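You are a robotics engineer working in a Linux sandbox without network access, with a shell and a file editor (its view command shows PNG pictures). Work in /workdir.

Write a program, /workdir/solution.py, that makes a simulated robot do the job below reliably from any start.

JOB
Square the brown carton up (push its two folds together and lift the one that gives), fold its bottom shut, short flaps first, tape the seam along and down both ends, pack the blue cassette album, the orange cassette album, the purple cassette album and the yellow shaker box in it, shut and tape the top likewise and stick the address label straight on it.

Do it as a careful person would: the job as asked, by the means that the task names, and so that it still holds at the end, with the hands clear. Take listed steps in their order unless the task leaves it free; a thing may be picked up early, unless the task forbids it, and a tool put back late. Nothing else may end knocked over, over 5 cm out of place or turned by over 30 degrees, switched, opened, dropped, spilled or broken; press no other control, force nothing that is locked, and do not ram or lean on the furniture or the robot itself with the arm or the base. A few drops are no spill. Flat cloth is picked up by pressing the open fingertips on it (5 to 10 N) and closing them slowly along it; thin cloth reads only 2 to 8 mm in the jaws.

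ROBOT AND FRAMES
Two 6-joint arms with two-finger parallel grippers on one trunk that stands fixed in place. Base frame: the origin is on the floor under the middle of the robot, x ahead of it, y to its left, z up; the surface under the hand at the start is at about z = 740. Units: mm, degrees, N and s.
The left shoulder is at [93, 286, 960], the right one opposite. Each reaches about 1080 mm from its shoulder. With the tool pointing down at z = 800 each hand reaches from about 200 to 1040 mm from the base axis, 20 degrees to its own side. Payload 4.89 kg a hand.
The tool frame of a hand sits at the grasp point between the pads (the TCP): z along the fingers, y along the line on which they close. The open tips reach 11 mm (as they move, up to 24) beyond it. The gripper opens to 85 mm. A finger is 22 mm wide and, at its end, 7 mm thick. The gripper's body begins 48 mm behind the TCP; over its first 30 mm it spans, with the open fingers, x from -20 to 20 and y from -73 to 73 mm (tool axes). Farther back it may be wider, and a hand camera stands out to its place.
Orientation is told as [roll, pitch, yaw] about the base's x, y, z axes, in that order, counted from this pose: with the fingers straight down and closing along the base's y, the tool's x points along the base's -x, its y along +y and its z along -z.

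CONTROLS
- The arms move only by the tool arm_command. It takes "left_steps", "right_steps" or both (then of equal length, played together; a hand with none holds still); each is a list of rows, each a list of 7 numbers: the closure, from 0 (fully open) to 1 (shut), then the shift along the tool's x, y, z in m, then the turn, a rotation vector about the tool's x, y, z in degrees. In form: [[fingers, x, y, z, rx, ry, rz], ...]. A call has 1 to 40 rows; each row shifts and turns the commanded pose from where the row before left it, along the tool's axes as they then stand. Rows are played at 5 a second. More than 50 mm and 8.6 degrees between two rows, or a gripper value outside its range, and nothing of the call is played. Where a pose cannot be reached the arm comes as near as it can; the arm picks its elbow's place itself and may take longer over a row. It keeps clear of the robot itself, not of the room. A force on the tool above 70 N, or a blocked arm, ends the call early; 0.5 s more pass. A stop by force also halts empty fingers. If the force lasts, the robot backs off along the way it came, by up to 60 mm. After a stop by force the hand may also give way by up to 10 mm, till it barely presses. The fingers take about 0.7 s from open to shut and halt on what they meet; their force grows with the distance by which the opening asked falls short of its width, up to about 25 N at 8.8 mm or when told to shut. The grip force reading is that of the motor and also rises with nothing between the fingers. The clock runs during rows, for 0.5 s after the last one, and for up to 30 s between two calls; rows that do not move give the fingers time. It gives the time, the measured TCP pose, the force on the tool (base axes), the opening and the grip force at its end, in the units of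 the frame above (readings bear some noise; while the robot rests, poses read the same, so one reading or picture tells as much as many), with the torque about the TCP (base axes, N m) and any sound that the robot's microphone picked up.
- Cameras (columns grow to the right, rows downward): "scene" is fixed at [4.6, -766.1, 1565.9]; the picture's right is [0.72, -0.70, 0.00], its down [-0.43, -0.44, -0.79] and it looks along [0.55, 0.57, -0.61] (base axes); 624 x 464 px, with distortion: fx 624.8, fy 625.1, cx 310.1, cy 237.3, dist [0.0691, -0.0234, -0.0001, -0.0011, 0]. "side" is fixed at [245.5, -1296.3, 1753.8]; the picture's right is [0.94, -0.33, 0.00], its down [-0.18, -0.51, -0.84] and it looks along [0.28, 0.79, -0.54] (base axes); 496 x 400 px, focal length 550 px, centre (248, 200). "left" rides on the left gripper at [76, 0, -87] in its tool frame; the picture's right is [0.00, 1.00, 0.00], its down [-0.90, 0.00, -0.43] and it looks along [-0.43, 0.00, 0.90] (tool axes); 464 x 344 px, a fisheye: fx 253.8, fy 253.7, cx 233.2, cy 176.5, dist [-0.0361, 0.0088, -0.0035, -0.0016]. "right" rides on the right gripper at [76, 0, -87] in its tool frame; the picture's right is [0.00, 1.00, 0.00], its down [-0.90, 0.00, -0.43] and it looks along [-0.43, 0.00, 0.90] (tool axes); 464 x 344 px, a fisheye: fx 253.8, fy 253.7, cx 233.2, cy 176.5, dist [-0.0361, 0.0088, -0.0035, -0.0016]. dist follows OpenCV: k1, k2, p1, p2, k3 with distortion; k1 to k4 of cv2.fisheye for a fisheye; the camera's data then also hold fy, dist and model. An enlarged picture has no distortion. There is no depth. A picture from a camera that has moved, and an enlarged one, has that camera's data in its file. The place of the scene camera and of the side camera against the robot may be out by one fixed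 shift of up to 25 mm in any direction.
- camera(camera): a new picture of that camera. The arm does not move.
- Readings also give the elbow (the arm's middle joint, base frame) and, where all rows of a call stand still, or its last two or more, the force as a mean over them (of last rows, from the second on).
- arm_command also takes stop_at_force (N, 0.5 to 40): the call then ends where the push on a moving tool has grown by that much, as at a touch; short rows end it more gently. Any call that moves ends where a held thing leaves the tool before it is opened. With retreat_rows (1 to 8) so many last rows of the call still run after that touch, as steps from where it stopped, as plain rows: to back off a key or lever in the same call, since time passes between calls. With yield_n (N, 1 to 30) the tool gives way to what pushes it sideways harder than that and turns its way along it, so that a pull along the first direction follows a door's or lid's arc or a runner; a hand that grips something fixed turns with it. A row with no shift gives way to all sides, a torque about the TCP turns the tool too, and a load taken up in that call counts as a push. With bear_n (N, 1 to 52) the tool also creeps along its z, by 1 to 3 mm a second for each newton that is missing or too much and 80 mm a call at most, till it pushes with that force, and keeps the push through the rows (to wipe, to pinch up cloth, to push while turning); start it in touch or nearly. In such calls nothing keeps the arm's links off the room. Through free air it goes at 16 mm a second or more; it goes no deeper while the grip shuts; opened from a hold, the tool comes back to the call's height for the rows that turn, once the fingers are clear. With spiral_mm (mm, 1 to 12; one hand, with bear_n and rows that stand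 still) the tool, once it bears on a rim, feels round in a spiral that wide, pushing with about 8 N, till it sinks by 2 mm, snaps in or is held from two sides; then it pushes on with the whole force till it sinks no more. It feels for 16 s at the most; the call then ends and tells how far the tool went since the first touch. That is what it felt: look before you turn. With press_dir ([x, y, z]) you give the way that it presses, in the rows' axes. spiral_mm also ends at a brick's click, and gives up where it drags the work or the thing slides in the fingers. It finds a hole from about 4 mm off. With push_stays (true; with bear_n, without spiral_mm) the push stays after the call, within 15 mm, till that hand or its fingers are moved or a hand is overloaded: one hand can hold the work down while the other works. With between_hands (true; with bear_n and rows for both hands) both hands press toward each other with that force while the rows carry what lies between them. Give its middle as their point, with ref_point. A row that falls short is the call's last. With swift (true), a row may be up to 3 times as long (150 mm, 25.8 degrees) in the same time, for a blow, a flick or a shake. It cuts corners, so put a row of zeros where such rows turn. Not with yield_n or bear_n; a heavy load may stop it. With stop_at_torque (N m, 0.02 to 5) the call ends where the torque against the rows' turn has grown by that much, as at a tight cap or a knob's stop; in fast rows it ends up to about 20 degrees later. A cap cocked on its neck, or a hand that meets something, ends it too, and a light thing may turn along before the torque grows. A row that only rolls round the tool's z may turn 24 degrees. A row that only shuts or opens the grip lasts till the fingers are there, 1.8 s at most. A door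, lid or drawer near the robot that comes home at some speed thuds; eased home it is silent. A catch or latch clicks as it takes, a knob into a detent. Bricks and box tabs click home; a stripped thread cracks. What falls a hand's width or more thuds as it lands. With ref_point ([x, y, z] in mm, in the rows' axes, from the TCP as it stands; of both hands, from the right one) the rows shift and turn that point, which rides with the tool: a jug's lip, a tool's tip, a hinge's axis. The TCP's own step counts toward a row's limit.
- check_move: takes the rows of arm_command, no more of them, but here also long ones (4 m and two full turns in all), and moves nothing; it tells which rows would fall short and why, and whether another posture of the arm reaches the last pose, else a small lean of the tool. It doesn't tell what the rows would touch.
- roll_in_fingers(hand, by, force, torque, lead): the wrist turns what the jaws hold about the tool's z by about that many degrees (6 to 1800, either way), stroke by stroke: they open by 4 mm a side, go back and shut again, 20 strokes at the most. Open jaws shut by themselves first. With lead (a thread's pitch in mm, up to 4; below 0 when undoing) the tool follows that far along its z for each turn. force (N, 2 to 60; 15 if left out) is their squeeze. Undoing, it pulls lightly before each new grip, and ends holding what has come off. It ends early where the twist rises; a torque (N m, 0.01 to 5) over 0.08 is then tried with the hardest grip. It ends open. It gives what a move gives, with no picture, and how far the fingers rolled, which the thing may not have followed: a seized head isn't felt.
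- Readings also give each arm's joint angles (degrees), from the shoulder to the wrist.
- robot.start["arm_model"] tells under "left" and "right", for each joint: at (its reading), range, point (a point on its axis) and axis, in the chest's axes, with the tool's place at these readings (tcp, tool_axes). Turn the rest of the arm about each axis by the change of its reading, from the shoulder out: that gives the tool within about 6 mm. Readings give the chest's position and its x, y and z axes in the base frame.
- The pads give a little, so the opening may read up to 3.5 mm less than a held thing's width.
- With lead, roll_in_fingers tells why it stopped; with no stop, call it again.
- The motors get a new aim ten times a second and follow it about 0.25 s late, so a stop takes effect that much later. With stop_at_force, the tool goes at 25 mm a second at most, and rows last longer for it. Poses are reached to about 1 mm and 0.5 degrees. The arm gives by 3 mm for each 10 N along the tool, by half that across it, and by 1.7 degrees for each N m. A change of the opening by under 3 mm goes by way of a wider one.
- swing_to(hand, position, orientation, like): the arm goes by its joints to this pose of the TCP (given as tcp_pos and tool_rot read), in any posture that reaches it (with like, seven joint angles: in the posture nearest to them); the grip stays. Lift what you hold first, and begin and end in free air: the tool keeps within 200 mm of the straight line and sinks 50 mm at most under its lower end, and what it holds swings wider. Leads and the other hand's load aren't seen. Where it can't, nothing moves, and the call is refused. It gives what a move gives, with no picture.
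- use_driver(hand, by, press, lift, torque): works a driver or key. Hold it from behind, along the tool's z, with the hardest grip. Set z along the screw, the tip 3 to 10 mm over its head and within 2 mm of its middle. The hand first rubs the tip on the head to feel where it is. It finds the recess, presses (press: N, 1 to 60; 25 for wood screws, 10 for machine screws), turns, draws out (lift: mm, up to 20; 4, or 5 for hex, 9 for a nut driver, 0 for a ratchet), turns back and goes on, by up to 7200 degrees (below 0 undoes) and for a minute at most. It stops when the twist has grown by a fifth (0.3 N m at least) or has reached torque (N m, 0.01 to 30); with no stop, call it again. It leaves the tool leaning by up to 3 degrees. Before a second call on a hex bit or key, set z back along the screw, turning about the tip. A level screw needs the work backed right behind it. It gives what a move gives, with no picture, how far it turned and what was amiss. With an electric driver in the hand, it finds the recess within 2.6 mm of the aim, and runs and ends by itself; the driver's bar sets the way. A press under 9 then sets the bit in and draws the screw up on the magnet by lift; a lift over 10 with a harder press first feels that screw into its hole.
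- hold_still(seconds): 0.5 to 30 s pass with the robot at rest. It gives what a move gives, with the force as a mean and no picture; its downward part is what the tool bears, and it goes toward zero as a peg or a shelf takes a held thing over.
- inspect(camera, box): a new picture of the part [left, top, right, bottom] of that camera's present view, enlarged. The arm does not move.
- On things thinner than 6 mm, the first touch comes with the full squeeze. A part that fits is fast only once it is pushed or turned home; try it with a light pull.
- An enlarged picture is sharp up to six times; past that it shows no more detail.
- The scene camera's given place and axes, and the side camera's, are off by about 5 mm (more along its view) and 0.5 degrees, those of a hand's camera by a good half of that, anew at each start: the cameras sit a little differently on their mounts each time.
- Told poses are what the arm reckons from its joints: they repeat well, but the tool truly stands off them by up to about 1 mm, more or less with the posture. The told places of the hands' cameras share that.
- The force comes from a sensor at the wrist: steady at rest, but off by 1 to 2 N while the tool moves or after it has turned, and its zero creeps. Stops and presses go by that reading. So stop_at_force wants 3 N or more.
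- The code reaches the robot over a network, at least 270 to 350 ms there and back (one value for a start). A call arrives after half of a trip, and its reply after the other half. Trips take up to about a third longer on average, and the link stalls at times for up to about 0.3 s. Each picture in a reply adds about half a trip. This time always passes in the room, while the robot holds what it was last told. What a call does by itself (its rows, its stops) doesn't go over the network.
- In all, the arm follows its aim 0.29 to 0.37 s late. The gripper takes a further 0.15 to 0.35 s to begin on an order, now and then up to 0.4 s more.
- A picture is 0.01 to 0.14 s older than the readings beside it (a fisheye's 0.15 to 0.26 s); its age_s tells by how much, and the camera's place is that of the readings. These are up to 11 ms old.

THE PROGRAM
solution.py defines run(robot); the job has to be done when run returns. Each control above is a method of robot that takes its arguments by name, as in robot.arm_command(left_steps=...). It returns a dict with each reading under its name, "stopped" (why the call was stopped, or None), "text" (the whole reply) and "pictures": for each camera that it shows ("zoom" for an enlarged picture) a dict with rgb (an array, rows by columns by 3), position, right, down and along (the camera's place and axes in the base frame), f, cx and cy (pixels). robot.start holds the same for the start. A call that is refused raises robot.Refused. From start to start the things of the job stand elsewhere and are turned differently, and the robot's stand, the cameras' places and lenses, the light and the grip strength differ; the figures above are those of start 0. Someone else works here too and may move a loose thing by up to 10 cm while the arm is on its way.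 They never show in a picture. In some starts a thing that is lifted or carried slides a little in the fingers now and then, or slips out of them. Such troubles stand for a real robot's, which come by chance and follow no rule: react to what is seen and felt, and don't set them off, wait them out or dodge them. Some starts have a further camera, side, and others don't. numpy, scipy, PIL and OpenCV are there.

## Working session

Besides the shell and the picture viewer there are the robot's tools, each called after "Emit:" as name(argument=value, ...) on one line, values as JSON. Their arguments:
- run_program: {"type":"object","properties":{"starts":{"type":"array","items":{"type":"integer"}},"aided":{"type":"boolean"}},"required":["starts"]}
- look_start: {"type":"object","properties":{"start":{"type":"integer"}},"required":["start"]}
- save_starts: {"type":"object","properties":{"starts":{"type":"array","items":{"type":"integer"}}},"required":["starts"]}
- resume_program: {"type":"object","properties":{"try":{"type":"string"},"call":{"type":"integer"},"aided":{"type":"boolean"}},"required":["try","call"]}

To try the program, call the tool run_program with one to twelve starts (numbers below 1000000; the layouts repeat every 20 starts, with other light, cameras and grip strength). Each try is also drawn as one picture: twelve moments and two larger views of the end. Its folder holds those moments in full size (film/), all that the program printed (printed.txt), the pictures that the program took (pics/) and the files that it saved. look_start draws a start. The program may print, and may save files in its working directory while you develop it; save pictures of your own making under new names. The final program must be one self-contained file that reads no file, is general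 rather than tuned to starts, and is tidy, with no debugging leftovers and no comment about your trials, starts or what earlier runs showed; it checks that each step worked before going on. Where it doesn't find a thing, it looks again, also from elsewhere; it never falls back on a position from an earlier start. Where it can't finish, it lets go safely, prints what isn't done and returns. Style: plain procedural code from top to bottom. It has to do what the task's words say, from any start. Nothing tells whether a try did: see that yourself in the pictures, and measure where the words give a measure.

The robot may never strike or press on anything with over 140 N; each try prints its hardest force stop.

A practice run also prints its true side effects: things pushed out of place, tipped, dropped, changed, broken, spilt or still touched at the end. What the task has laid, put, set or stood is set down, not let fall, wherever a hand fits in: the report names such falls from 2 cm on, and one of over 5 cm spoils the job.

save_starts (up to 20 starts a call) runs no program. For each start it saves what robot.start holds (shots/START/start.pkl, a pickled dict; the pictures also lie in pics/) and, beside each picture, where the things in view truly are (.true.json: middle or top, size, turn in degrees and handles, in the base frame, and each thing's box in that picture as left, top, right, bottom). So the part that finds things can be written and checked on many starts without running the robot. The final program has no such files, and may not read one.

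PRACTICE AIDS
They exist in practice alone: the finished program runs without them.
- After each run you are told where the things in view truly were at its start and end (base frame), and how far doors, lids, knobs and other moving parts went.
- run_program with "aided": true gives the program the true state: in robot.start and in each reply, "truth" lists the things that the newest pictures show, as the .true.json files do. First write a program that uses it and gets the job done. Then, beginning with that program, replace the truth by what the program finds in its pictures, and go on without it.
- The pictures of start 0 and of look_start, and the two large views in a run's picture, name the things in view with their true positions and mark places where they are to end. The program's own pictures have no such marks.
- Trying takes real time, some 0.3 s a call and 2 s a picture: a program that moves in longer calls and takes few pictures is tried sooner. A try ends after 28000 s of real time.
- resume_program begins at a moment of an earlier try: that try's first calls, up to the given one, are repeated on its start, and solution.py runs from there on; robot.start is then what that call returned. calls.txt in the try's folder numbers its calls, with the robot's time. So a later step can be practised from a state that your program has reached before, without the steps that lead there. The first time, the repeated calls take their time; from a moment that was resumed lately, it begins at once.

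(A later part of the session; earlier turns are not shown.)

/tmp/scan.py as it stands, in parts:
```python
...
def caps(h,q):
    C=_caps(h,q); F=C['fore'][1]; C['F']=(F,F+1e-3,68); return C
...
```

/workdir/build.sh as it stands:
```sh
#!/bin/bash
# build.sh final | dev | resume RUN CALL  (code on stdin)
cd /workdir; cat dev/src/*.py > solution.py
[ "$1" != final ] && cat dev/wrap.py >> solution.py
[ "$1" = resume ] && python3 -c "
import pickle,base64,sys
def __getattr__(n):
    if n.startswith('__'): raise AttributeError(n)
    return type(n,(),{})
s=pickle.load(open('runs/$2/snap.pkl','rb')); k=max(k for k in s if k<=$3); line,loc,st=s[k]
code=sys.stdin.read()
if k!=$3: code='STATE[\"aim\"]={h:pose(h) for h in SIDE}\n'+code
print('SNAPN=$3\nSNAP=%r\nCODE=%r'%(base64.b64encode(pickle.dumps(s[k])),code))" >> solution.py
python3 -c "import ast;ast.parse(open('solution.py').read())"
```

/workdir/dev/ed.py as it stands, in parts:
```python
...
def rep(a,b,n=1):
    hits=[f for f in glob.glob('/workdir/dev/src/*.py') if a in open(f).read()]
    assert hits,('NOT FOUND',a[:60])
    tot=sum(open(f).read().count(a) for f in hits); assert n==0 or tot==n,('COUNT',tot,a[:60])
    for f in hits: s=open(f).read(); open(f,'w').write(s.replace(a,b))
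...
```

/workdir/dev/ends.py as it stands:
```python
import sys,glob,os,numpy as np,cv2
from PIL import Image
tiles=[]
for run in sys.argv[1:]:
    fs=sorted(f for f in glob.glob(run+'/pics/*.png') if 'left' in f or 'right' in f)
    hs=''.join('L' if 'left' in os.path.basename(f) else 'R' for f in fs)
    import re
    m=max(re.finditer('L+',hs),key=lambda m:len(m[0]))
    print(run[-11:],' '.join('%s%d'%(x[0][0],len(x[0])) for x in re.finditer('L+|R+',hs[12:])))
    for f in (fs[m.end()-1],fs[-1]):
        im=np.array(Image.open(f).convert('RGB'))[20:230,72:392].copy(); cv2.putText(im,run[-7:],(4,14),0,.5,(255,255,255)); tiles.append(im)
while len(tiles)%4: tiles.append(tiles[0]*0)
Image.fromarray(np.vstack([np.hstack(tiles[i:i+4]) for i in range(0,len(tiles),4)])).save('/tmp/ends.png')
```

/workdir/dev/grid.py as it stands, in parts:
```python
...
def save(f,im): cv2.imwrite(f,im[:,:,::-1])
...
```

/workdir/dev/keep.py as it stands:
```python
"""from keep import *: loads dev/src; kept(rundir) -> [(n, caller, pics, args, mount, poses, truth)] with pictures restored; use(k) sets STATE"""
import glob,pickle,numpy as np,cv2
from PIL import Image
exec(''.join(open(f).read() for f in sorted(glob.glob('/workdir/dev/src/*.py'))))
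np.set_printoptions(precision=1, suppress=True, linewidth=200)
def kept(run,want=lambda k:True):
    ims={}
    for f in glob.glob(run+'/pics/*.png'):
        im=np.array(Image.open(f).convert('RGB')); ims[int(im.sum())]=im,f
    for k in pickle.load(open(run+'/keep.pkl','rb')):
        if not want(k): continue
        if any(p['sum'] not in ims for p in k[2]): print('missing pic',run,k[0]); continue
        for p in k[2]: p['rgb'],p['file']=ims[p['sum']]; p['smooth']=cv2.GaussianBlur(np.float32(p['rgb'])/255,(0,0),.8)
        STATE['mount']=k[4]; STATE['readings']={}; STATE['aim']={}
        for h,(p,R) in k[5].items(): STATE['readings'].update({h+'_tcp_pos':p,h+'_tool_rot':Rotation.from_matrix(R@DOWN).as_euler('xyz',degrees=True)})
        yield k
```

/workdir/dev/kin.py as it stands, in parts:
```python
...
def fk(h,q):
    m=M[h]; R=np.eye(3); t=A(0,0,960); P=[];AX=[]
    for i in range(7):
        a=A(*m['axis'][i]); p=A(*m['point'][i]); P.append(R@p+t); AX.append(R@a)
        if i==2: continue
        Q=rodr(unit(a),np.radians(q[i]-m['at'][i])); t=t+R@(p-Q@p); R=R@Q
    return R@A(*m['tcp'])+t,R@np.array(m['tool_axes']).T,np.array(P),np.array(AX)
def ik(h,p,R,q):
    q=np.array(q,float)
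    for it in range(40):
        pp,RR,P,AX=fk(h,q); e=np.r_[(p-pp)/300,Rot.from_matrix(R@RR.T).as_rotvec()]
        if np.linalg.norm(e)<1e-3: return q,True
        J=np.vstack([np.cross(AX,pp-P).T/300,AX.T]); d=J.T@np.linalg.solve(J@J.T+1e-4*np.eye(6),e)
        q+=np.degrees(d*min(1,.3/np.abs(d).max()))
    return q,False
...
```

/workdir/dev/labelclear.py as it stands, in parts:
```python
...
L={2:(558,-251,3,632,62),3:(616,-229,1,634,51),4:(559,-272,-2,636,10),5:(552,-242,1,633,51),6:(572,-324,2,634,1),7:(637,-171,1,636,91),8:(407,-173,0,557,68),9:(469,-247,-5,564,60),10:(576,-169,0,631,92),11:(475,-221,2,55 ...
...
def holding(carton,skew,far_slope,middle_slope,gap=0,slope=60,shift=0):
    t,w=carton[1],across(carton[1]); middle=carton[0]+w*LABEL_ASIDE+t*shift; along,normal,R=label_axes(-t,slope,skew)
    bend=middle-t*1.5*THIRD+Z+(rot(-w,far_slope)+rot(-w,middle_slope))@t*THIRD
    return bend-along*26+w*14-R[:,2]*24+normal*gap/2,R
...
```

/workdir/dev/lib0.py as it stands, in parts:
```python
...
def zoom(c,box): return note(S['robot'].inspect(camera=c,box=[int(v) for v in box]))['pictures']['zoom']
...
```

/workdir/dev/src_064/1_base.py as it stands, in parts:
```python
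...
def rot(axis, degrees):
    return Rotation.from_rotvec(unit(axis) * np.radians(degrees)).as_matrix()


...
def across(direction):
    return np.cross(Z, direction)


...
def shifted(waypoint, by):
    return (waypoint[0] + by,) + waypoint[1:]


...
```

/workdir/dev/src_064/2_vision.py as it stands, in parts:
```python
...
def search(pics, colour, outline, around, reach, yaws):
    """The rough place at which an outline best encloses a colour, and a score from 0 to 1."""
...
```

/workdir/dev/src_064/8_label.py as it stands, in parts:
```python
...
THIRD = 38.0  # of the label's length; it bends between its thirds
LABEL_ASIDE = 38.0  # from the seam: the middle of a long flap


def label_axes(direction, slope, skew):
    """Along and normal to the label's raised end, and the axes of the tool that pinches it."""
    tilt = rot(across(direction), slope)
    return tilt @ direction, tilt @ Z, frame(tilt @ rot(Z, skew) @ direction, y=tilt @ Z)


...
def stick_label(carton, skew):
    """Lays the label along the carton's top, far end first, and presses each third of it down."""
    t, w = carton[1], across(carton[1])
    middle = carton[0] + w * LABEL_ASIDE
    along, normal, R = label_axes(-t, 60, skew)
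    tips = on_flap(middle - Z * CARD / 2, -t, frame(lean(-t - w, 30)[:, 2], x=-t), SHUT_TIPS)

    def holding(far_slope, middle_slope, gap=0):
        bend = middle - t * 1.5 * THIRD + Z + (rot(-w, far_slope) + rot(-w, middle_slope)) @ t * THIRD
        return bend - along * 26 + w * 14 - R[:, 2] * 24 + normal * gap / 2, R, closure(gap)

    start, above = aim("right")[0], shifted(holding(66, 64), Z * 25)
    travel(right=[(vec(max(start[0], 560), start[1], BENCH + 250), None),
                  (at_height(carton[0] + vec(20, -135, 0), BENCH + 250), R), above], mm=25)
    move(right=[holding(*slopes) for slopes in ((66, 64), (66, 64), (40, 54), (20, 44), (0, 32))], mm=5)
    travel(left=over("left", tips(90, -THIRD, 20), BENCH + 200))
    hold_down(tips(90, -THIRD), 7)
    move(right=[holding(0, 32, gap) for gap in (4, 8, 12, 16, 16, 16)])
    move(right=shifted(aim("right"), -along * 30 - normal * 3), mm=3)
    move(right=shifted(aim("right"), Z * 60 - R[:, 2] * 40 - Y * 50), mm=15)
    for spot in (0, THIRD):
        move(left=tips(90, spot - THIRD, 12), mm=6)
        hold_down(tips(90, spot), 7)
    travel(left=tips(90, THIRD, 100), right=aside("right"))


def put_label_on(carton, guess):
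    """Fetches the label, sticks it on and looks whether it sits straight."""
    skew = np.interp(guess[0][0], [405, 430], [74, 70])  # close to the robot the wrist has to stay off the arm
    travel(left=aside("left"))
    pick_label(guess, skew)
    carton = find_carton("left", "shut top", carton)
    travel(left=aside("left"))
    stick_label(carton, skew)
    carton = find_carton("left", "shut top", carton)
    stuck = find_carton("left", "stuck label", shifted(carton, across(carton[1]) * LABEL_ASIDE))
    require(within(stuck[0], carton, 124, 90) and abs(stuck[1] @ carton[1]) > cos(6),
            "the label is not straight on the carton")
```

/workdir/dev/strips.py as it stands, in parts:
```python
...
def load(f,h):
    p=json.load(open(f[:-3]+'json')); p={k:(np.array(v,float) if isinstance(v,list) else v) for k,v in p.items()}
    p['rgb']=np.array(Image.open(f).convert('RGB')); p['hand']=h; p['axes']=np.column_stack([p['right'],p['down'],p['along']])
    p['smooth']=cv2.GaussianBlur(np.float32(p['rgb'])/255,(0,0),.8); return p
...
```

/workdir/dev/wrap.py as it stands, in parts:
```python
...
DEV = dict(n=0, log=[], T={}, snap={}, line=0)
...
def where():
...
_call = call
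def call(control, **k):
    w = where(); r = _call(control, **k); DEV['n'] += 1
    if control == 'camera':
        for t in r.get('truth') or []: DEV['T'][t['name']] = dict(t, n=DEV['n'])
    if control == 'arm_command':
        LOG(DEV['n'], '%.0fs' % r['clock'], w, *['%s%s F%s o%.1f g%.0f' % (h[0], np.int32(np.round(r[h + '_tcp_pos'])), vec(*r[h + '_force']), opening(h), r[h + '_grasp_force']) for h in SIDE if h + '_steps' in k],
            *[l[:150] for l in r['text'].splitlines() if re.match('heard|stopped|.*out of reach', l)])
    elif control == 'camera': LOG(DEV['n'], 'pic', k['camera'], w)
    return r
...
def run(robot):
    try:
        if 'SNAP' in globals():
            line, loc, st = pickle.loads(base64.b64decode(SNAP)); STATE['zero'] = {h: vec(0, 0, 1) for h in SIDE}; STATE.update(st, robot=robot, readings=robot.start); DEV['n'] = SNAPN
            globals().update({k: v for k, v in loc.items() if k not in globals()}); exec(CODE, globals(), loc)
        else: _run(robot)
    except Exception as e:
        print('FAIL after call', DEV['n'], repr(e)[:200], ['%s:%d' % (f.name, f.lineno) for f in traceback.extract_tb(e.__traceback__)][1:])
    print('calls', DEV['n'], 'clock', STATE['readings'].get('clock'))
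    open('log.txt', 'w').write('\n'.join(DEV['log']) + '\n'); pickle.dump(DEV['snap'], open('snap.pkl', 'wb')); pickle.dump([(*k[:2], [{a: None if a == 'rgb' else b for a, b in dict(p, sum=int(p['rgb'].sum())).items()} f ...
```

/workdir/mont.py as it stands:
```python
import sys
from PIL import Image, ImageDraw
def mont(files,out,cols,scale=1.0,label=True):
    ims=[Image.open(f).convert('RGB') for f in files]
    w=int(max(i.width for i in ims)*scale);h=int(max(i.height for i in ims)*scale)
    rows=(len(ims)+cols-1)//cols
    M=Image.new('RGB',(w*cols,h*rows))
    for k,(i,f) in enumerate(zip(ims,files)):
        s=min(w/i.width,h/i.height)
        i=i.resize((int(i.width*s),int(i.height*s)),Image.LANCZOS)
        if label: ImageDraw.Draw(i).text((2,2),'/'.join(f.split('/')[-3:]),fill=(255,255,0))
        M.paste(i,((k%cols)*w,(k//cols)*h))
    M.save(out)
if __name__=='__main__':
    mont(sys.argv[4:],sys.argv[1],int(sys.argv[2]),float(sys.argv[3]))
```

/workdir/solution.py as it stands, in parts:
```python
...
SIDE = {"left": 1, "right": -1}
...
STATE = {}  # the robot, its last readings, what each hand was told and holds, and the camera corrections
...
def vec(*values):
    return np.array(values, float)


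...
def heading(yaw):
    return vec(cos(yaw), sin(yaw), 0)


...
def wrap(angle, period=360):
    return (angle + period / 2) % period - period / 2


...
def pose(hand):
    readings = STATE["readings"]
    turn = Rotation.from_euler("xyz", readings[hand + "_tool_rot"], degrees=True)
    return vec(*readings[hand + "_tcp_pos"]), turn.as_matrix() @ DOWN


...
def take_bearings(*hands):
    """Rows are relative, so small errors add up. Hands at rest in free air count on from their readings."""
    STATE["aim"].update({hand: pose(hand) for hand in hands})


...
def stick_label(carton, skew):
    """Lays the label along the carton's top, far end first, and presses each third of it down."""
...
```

```bash
cd /workdir && python3 - <<'EOF'
import sys; sys.path.insert(0,'dev')
from ed import *
rep('LABEL_ASIDE = 38.0  # from the seam: the middle of a long flap\n\n\n','''

def label_spot(carton):
    """On a long flap, and so far toward the robot that the wrist which lays the label stays off the feeder."""
    return shifted(carton, carton[1] * 25 + across(carton[1]) * 38)


''')
rep('''    t, w = carton[1], across(carton[1])
    middle = carton[0] + w * LABEL_ASIDE
    along, normal, R = label_axes(-t, 60, skew)''','''    middle, t = label_spot(carton)
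    w = across(t)
    along, normal, R = label_axes(-t, 75, skew)''')
rep('shifted(holding(66, 64), Z * 25)','shifted(holding(78, 77), Z * 25)')
rep('((66, 64), (66, 64), (40, 54), (20, 44), (0, 32))','((78, 77), (78, 77), (60, 72), (40, 64), (20, 55), (0, 45))')
rep('holding(0, 32, gap)','holding(0, 45, gap)')
rep('shifted(carton, across(carton[1]) * LABEL_ASIDE)','label_spot(carton)')
EOF
sed -n 1,14p dev/src/8_label.py; sed -i 's/^Q0=/LABEL_ASIDE=38\nQ0=/' dev/labelclear.py; cut -c1-250 dev/fake.py
```

```text
# ---------------------------------------------------------------- the label

THIRD = 38.0  # of the label's length; it bends between its thirds


def label_spot(carton):
    """On a long flap, and so far toward the robot that the wrist which lays the label stays off the feeder."""
    return shifted(carton, carton[1] * 25 + across(carton[1]) * 38)


def label_axes(direction, slope, skew):
    """Along and normal to the label's raised end, and the axes of the tool that pinches it."""
    tilt = rot(across(direction), slope)
    return tilt @ direction, tilt @ Z, frame(tilt @ rot(Z, skew) @ direction, y=tilt @ Z)
"""offline stand-in: kinematics and clearance only"""
import sys; sys.path.insert(0,'/workdir/dev')
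import numpy as np, kin, pickle, inspect
from kin import fk,ik,caps,M,Rot,R2rpy,A,Z
def segs(C,names=None):
    n=names or list(C); return n,np.array([C[k][0] for k in n]),np.array([C[k][1] for k in n]),np.array([C[k][2] for k in n])
def clr(S1,S2):
    n1,a,b,r1=S1; n2,c,d,r2=S2; P=a[:,None]+(b-a)[:,None]*np.linspace(0,1,10)[None,:,None]
    D=P[:,:,None]-c; e=d-c; t=np.clip((D*e).sum(-1)/((e*e).sum(-1)+1e-9),0,1)
    g=np.linalg.norm(D-t[...,None]*e,axis=-1).min(1)-r1[:,None]-r2; i,j=np.unravel_index(g.argmin(),g.shape); return round(g[i,j]),n1[i],n2[j]
ARM=['base','upper','elbow','fore','w1','w2','w3']; HAND=['palm','fing','cam','box']
class Fake:
    class Refused(Exception): pass
    def __init__(s,q=None,boxes=()):
        s.q={h:np.array((q or {}).get(h,M[h]['at']),float) for h in M}; s.cmd={h:fk(h,s.q[h])[:2] for h in M}; s.g={h:0 for h in M}; s.t=0; s.log={}; s.boxes=list(boxes); s.calls=0
        s.start=s.reply()
    def reply(s):
        r={'clock':s.t,'stopped':None,'text':'','pictures':{},'truth':[],'arm_model':M}
        for h in M: r|={h+'_tcp_pos':list(s.cmd[h][0]),h+'_tool_rot':list(R2rpy(s.cmd[h][1])),h+'_force':[0,0,0],h+'_torque':[0,0,0],h+'_opening':85.3*(1-s.g[h]),h+'_grasp_force':0,h+'_joint angles':list(s.q[h])}
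        return r
    def flag(s,kind,val,info=''):
        fr=[f for f in inspect.stack(0)[2:] if f.function not in('arm_command','move','go','travel','grip','<module>','at','play','glide','touch')][0]
        k=(fr.function,fr.lineno,kind)
        if k not in s.log or val<s.log[k][0]: s.log[k]=(val,info)
    def arm_command(s,left_steps=None,right_steps=None,**kw):
        W={h:w for h,w in(('left',left_steps),('right',right_steps)) if w}; n=len(next(iter(W.values()))); s.t+=n*.2+.9; s.calls+=1
        for i in range(n):
            for h,w in W.items():
                r=np.array(w[i]); assert np.linalg.norm(r[1:4])<=.05 and np.linalg.norm(r[4:])<=8.6 and 0<=r[0]<=1,r
                p,R=s.cmd[h]; s.cmd[h]=(p+R@r[1:4]*1000,R@Rot.from_rotvec(np.radians(r[4:])).as_matrix()); s.g[h]=r[0]
                q,ok=ik(h,*s.cmd[h],s.q[h]); rg=np.array(M[h]['range']); m=np.minimum(q-rg[:,0],rg[:,1]-q); m[2]=99; m[3]=min(q[3]-12,rg[3,1]-q[3])
                if not ok: s.flag(h+' unreachable',-1,s.cmd[h][0].round()); continue
                if m.min()<0: s.flag(h+' joint %d'%(m.argmin()+1),round(m.min()),s.cmd[h][0].round())
                if np.abs(q-s.q[h]).max()>30: s.flag(h+' jump',-round(np.abs(q-s.q[h]).max()),q.round())
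                s.q[h]=q
            if i%2 and i<n-1: continue
            C={h:caps(h,s.q[h]) for h in M}
            c=clr(segs(C['left'],ARM),segs(C['right'],ARM))
            if c[0]<48: s.flag('arms',c[0],c[1:])
            c=clr(segs(C['left']),segs(C['right']))
            if c[0]<8: s.flag('hands',c[0],c[1:])
            for h in W:
                c=min(clr(segs(C[h],['base','upper']),segs(C[h],['w1','w2','w3','palm','cam'])),clr(segs(C[h],['fore']),segs(C[h],['w3','palm','cam','fing'])))
                if c[0]<(38 if c[1]!='fore' else 25): s.flag(h+' self',c[0],c[1:])
                nm,a,b,r=segs(C[h],['fore','w1','w2','w3','palm','cam','box']); P=a[:,None]+(b-a)[:,None]*np.linspace(0,1,8)[None,:,None]
                for name,cen,Rb,half in s.boxes+[('table',A(1100,0,700),np.eye(3),A(800,2000,40))]:
                    g=np.linalg.norm(np.maximum(np.abs((P-cen)@Rb)-half,0),axis=-1).min(1)-r
                    if g.min()<(25 if name=='feeder' and nm[g.argmin()] in ARM else 8): s.flag(h+' hits '+name,round(g.min()),nm[g.argmin()])
        return s.reply()
    def hold_still(s,seconds): s.t+=seconds; return s.reply()
    def camera(s,camera): r=s.reply(); r['pictures']={camera:None}; return r
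    def report(s):
        for k,v in s.log.items(): print('  FLAG',*k,*v)
        print('  time %.0f calls %d'%(s.t,s.calls))
```

```bash
cd /workdir && python3 - <<'EOF'
s=open('dev/wrap.py').read()
s=s.replace("    w = where(); r = _call(control, **k); DEV['n'] += 1\n","    w = where(); q0 = {h: STATE['readings'][h + '_joint angles'] for h in SIDE}; r = _call(control, **k); DEV['n'] += 1\n    if control == 'arm_command': DEV.setdefault('trace', []).append((DEV['n'], w, q0, k, r['stopped']))\n")
s=s.replace("    open('log.txt', 'w')","    pickle.dump(DEV.get('trace'), open('trace.pkl', 'wb')); open('log.txt', 'w')")
open('dev/wrap.py','w').write(s)
EOF
cat dev/src/*.py > solution.py; cat >> solution.py <<'EOF'

def run(robot):
    global move
    STATE.update(robot=robot, readings=robot.start, heard="", aim={}, holding={}, zero={},
                 grip={"left": 0, "right": 1}, mount={hand: np.zeros(6) for hand in SIDE})
    take_bearings(*SIDE)
    carton = (vec(555, 70, 840), heading(152)); _move = move
    def move(*a, **k):
        r = _move(*a, **k); print(*[(np.int32(pose(h)[0]).tolist(), STATE["readings"][h + "_force"]) for h in SIDE if h in k])
        robot.inspect(camera="side", box=[140, 80, 290, 200]); return r
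    stick_label(carton, 70)
EOF
```

```text
(no output)
```

Emit:
resume_program(try="066_start93", call=319)

```text
start 93: the program ran to its end; ended at 942 s after 40 calls; force stops 0; side effects: none; picture: runs/069_start93/film.png
truly, at the start (base frame, mm): brown carton middle [515.0, 160.0, 742.0], turned -90.0 degrees; blue cassette album middle [474.0, 419.0, 780.0], turned -97.0 degrees; brown carton inside top [473.0, 160.0, 821.0], turned -90.0 degrees; orange cassette album middle [548.0, 412.0, 780.0], turned -95.0 degrees; purple cassette album middle [622.0, 406.0, 780.0], turned -93.0 degrees; yellow shaker box middle [396.0, 415.0, 778.0], turned -91.0 degrees; address label middle [432.0, -219.0, 819.0], turned -93.0 degrees; brown carton back top flap middle [603.0, 5.0, 751.0], turned to 0.0 degrees (shut 90.0, open 0.0); brown carton back wall middle [516.0, 5.0, 751.0], turned to 178.0 degrees (shut 90.0, open 0.0); brown carton right top flap middle [600.0, -32.0, 744.0], turned to -0.0 degrees (shut 90.0, open 0.0); order tray middle [514.0, 415.0, 746.0], turned -95.0 degrees; brown carton right wall middle [516.0, -33.0, 744.0], turned to 2.0 degrees (shut 90.0, open 0.0); brown carton back bottom flap middle [428.0, 5.0, 751.0], turned to 0.0 degrees (shut 90.0, open 0.0); brown carton right bottom flap middle [432.0, -33.0, 744.0], turned to -0.0 degrees (shut 90.0, open 0.0); carton leaflet middle [821.0, -9.0, 873.0], turned -88.0 degrees; brown carton front top flap middle [603.0, 160.0, 742.0], turned to 0.0 degrees (shut 90.0, open 0.0)
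truly, at the end (base frame, mm): brown carton middle [517.0, 0.0, 790.0], turned 152.0 degrees; blue cassette album middle [624.0, 21.0, 783.0], turned -118.0 degrees; brown carton inside top [555.0, 70.0, 748.0], turned 152.0 degrees; orange cassette album middle [474.0, 101.0, 783.0], turned -117.0 degrees; purple cassette album middle [531.0, 73.0, 781.0], turned -118.0 degrees; yellow shaker box middle [581.0, 57.0, 780.0], turned -28.0 degrees; address label middle [519.0, 45.0, 840.0], turned -118.0 degrees; brown carton right top flap middle [485.0, 110.0, 834.0], turned to 89.7 degrees (shut 90.0, open 0.0); brown carton front top flap middle [536.0, 35.0, 838.0], turned to 89.8 degrees (shut 90.0, open 0.0); brown carton back top flap middle [568.0, 108.0, 838.0], turned to 89.7 degrees (shut 90.0, open 0.0); brown carton left top flap middle [620.0, 33.0, 834.0], turned to 89.7 degrees (shut 90.0, open 0.0); brown carton right wall middle [449.0, 127.0, 790.0], turned to 87.7 degrees (shut 90.0, open 0.0); brown carton back wall middle [587.0, 143.0, 790.0], turned to 92.3 degrees (shut 90.0, open 0.0); brown carton front bottom flap middle [536.0, 35.0, 742.0], turned to 90.0 degrees (shut 90.0, open 0.0); brown carton back bottom flap middle [568.0, 108.0, 742.0], turned to 90.0 degrees (shut 90.0, open 0.0); brown carton left wall middle [655.0, 16.0, 790.0], turned to 87.7 degrees (shut 90.0, open 0.0)
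truly, parts that move: brown carton back top flap turns from 90 (shut) to 0 (open) degrees: 0 at the start, -3 to 90.3 on the way, 89.7 at the end; brown carton back wall turns from 90 (shut) to 0 (open) degrees: 178 at the start, 59.2 to 178 on the way, 92.3 at the end; brown carton right top flap turns from 90 (shut) to 0 (open) degrees: -0 at the start, -0 to 90.6 on the way, 89.7 at the end; brown carton right wall turns from 90 (shut) to 0 (open) degrees: 2 at the start, 2 to 120.8 on the way, 87.7 at the end; brown carton back bottom flap turns from 90 (shut) to 0 (open) degrees: 0 at the start, -0.3 to 90.2 on the way, 90 at the end; brown carton right bottom flap turns from 90 (shut) to 0 (open) degrees: -0 at the start, -0.2 to 90.1 on the way, 89.7 at the end; brown carton front top flap turns from 90 (shut) to 0 (open) degrees: 0 at the start, 0 to 90.3 on the way, 89.8 at the end; brown carton left top flap turns from 90 (shut) to 0 (open) degrees: 0 at the start, -1.7 to 90.1 on the way, 89.7 at the end
([526, 0, 973], [-1.9, 0.1, 0.3])
([482, 23, 900], [-1.5, -0.1, -0.1])
([560, 33, 888], [-4.6, 3.5, -0.8])
([560, 34, 879], [-5.3, 3.5, -0.8])
([560, 34, 866], [-7.2, 4.2, 3.0])
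([560, 34, 865], [-6.7, 4.0, 4.6])
([560, 34, 865], [-6.5, 3.8, 5.1])
([489, 20, 902], [-2.1, 0.6, 0.1])
([479, 26, 931], [-1.3, 0.6, -0.5])
([459, -55, 1004], [-1.7, 0.4, -0.2])
([560, 34, 878], [-5.3, 3.5, -1.5])
([526, 51, 878], [-5.2, 3.5, -0.9])
([526, 51, 865], [-5.5, 3.6, 2.3])
([526, 51, 865], [-6.1, 3.3, 4.6])
([526, 51, 865], [-5.9, 3.8, 4.9])
([526, 51, 878], [-4.8, 3.1, -1.1])
([493, 70, 878], [-4.6, 2.9, -1.3])
([493, 69, 866], [-5.6, 3.4, 1.4])
([493, 69, 865], [-6.0, 3.3, 4.5])
([493, 69, 966], [-4.6, 3.1, -1.3]) ([519, -399, 1090], [3.5, -2.8, -2.4])
```

```bash
cd /workdir; python3 - <<'EOF'
import glob,numpy as np
from PIL import Image
fs=sorted(glob.glob('/workdir/runs/069_start93/pics/*zoom.png')); print(len(fs))
ims=[np.array(Image.open(fs[i]).convert('RGB').resize((320,256))) for i in (0,1,2,6,7,8,9,19)]
Image.fromarray(np.vstack([np.hstack(ims[:4]),np.hstack(ims[4:])])).save('/tmp/m.png')
EOF
```

```text
20
```

View /tmp/m.png

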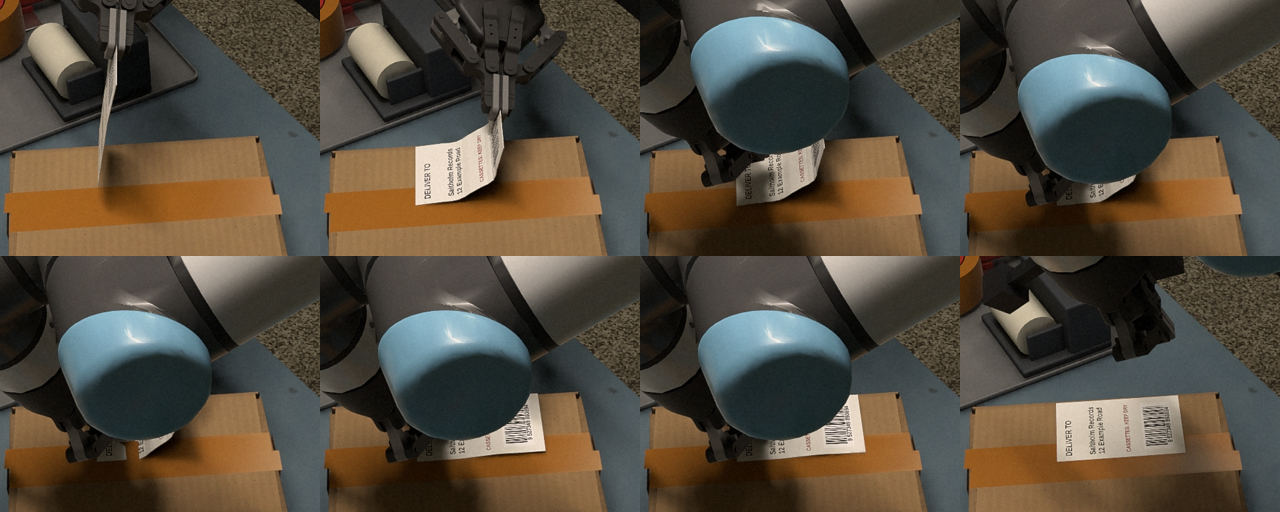

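```bash
cd /workdir && ./build.sh dev && cat > dev/env.py <<'EOF'
"""replays trace.pkl of dev runs through the arm model: least clearance to bench, feeder, gun, leaflet per program line"""
import sys; sys.path.insert(0,'/workdir/dev')
from labelclear import *
from multiprocessing import Pool
def one(run):
    v=L[int(run.split('start')[-1])%20]; Rl=rot(Z,v[2]); lab=vec(v[0],v[1],0)
    boxes=[('feeder',lab+Rl@vec(26,0,781),Rl,vec(59,47,38)),('handle',lab+Rl@vec(-35,-112,773),Rl,vec(65,14,12)),('roll',lab+Rl@vec(95,-125,772),Rl,vec(55,55,27)),('bench',vec(v[0]-110+500,0,700),np.eye(3),vec(500,2000,40))]
    out={}
    for n,w,q0,k,stopped in pickle.load(open(run+'/trace.pkl','rb')):
        last=int(re.search(r'row (\d+)',stopped)[1]) if stopped else 99
        for h in SIDE:
            q=vec(*q0[h]); p,R=kin.fk(h,q)[:2]
            for r in k.get(h+'_steps',[])[:last]:
                p,R=p+R@vec(*r[1:4])*1000,R@Rotation.from_rotvec(np.radians(r[4:])).as_matrix(); q,_=kin.ik(h,p,R,q)
                C=kin.caps(h,q); F=C['fore'][1]; C['F']=(F,F,68); nm=['F','w1','w2','w3','cam','box','palm']
                P=np.array([C[i][0]+(C[i][1]-C[i][0])*np.linspace(0,1,10)[:,None] for i in nm]); rad=np.array([C[i][2] for i in nm])
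                for name,c,Rb,half in boxes:
                    g=np.linalg.norm(np.maximum(abs((P-c)@Rb)-half,0),axis=-1).min(1)-rad
                    for part in (slice(0,4),slice(4,7)):
                        key=(w.split(':')[0],h[0],name,part.start); val=(round(g[part].min()),nm[part][g[part].argmin()])
                        if val[0]<(25 if part.start==0 else 8): out[key]=min(out.get(key,val),val)
    return run[-8:]+' '+'; '.join('%s %s %s %s %d'%(*k[:3],v[1],v[0]) for k,v in out.items())
if __name__=='__main__':
    with Pool(4) as p: print('\n'.join(p.map(one,sys.argv[1:])))
EOF
python3 dev/strips.py runs/066_* | paste - -; python3 dev/ends.py runs/066_*; cat runs/066_*/printed.txt | cut -c1-80
```

```text
tart100 bot c 10 ends [60, 61]	tart100 top c 9 ends [90, 79]
tart101 bot c 7 ends [67, 58]	tart101 top c 9 ends [84, 87]
start92 top c 12 ends [70, 90]	start93 bot c 13 ends [54, 69]
start93 top c 10 ends [76, 84]	start94 bot c 6 ends [59, 65]
start94 top c 8 ends [90, 90]	start95 bot c 11 ends [59, 56]
start95 top c 12 ends [90, 86]	start96 bot c 14 ends [63, 57]
start96 top c 8 ends [16, 70]	start97 bot c 16 ends [63, 62]
start97 top c 14 ends [76, 90]	start98 bot c 10 ends [63, 60]
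start98 top c 7 ends [90, 90]	start99 bot c 13 ends [60, 62]
start99 top c 13 ends [84, 90]	
66_start100 L1 R1 L1 R1 L2 R8 L1 R1 L19 R8 L1 R1 L1 R2 L3
66_start101 L1 R1 L1 R1 L1 R1 L2 R8 L1 R1 L19 R8 L1 R1 L1 R3 L3
066_start92 L1 R1 L1 R1 L1 R1 L2 R8 L1 R1 L19 R8 L1 R1 L1 R3 L3
066_start93 L1 R1 L1 R1 L2 R8 L1 R1 L19 R8 L1 R1 L1 R3 L1
066_start94 L1 R1 L1 R1 L1 R1 L2 R8 L1 R1 L19 R8 L1 R1 L1 R2 L3
066_start95 L1 R1 L1 R1 L2 R8 L1 R1 L19 R8 L1 R1 L1 R2 L3
066_start96 L1 R1 L1 R1 L1 R1 L1 R1 L2 R8 L1 R1 L19 R11 L1 R1 L1 R3 L3
066_start97 L1 R1 L1 R1 L1 R1 L2 R8 L1 R1 L19 R8 L1 R1 L1 R3 L3
066_start98 L1 R1 L1 R1 L2 R8 L1 R1 L19 R8 L1 R1 L1 R2 L3
066_start99 L1 R1 L1 R1 L1 R1 L2 R8 L1 R1 L19 R8 L1 R1 L1 R2 L3
Stopped: stopped in row 20 (right hand): the arm was blocked (forearm on somethi
```

```bash
cd /workdir && ls runs/066_start92/pics | grep png | sed -n '28,36p' | tr '\n' ' '; echo; F=$(ls runs/066_start96/pics/*_right.png | tail -15 | head -6); echo $F | sed 's#runs/066_start96/pics/##g'; python3 mont.py /tmp/m.png 4 0.66 $F $(ls runs/066_start92/pics/*t.png | sed -n '29,30p')
```

```text
141_right.png 150_right.png 163_right.png 169_left.png 171_right.png 175_left.png 188_left.png 191_left.png 195_left.png 
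310_right.png 313_right.png 315_right.png 322_right.png 325_right.png 328_right.png
```

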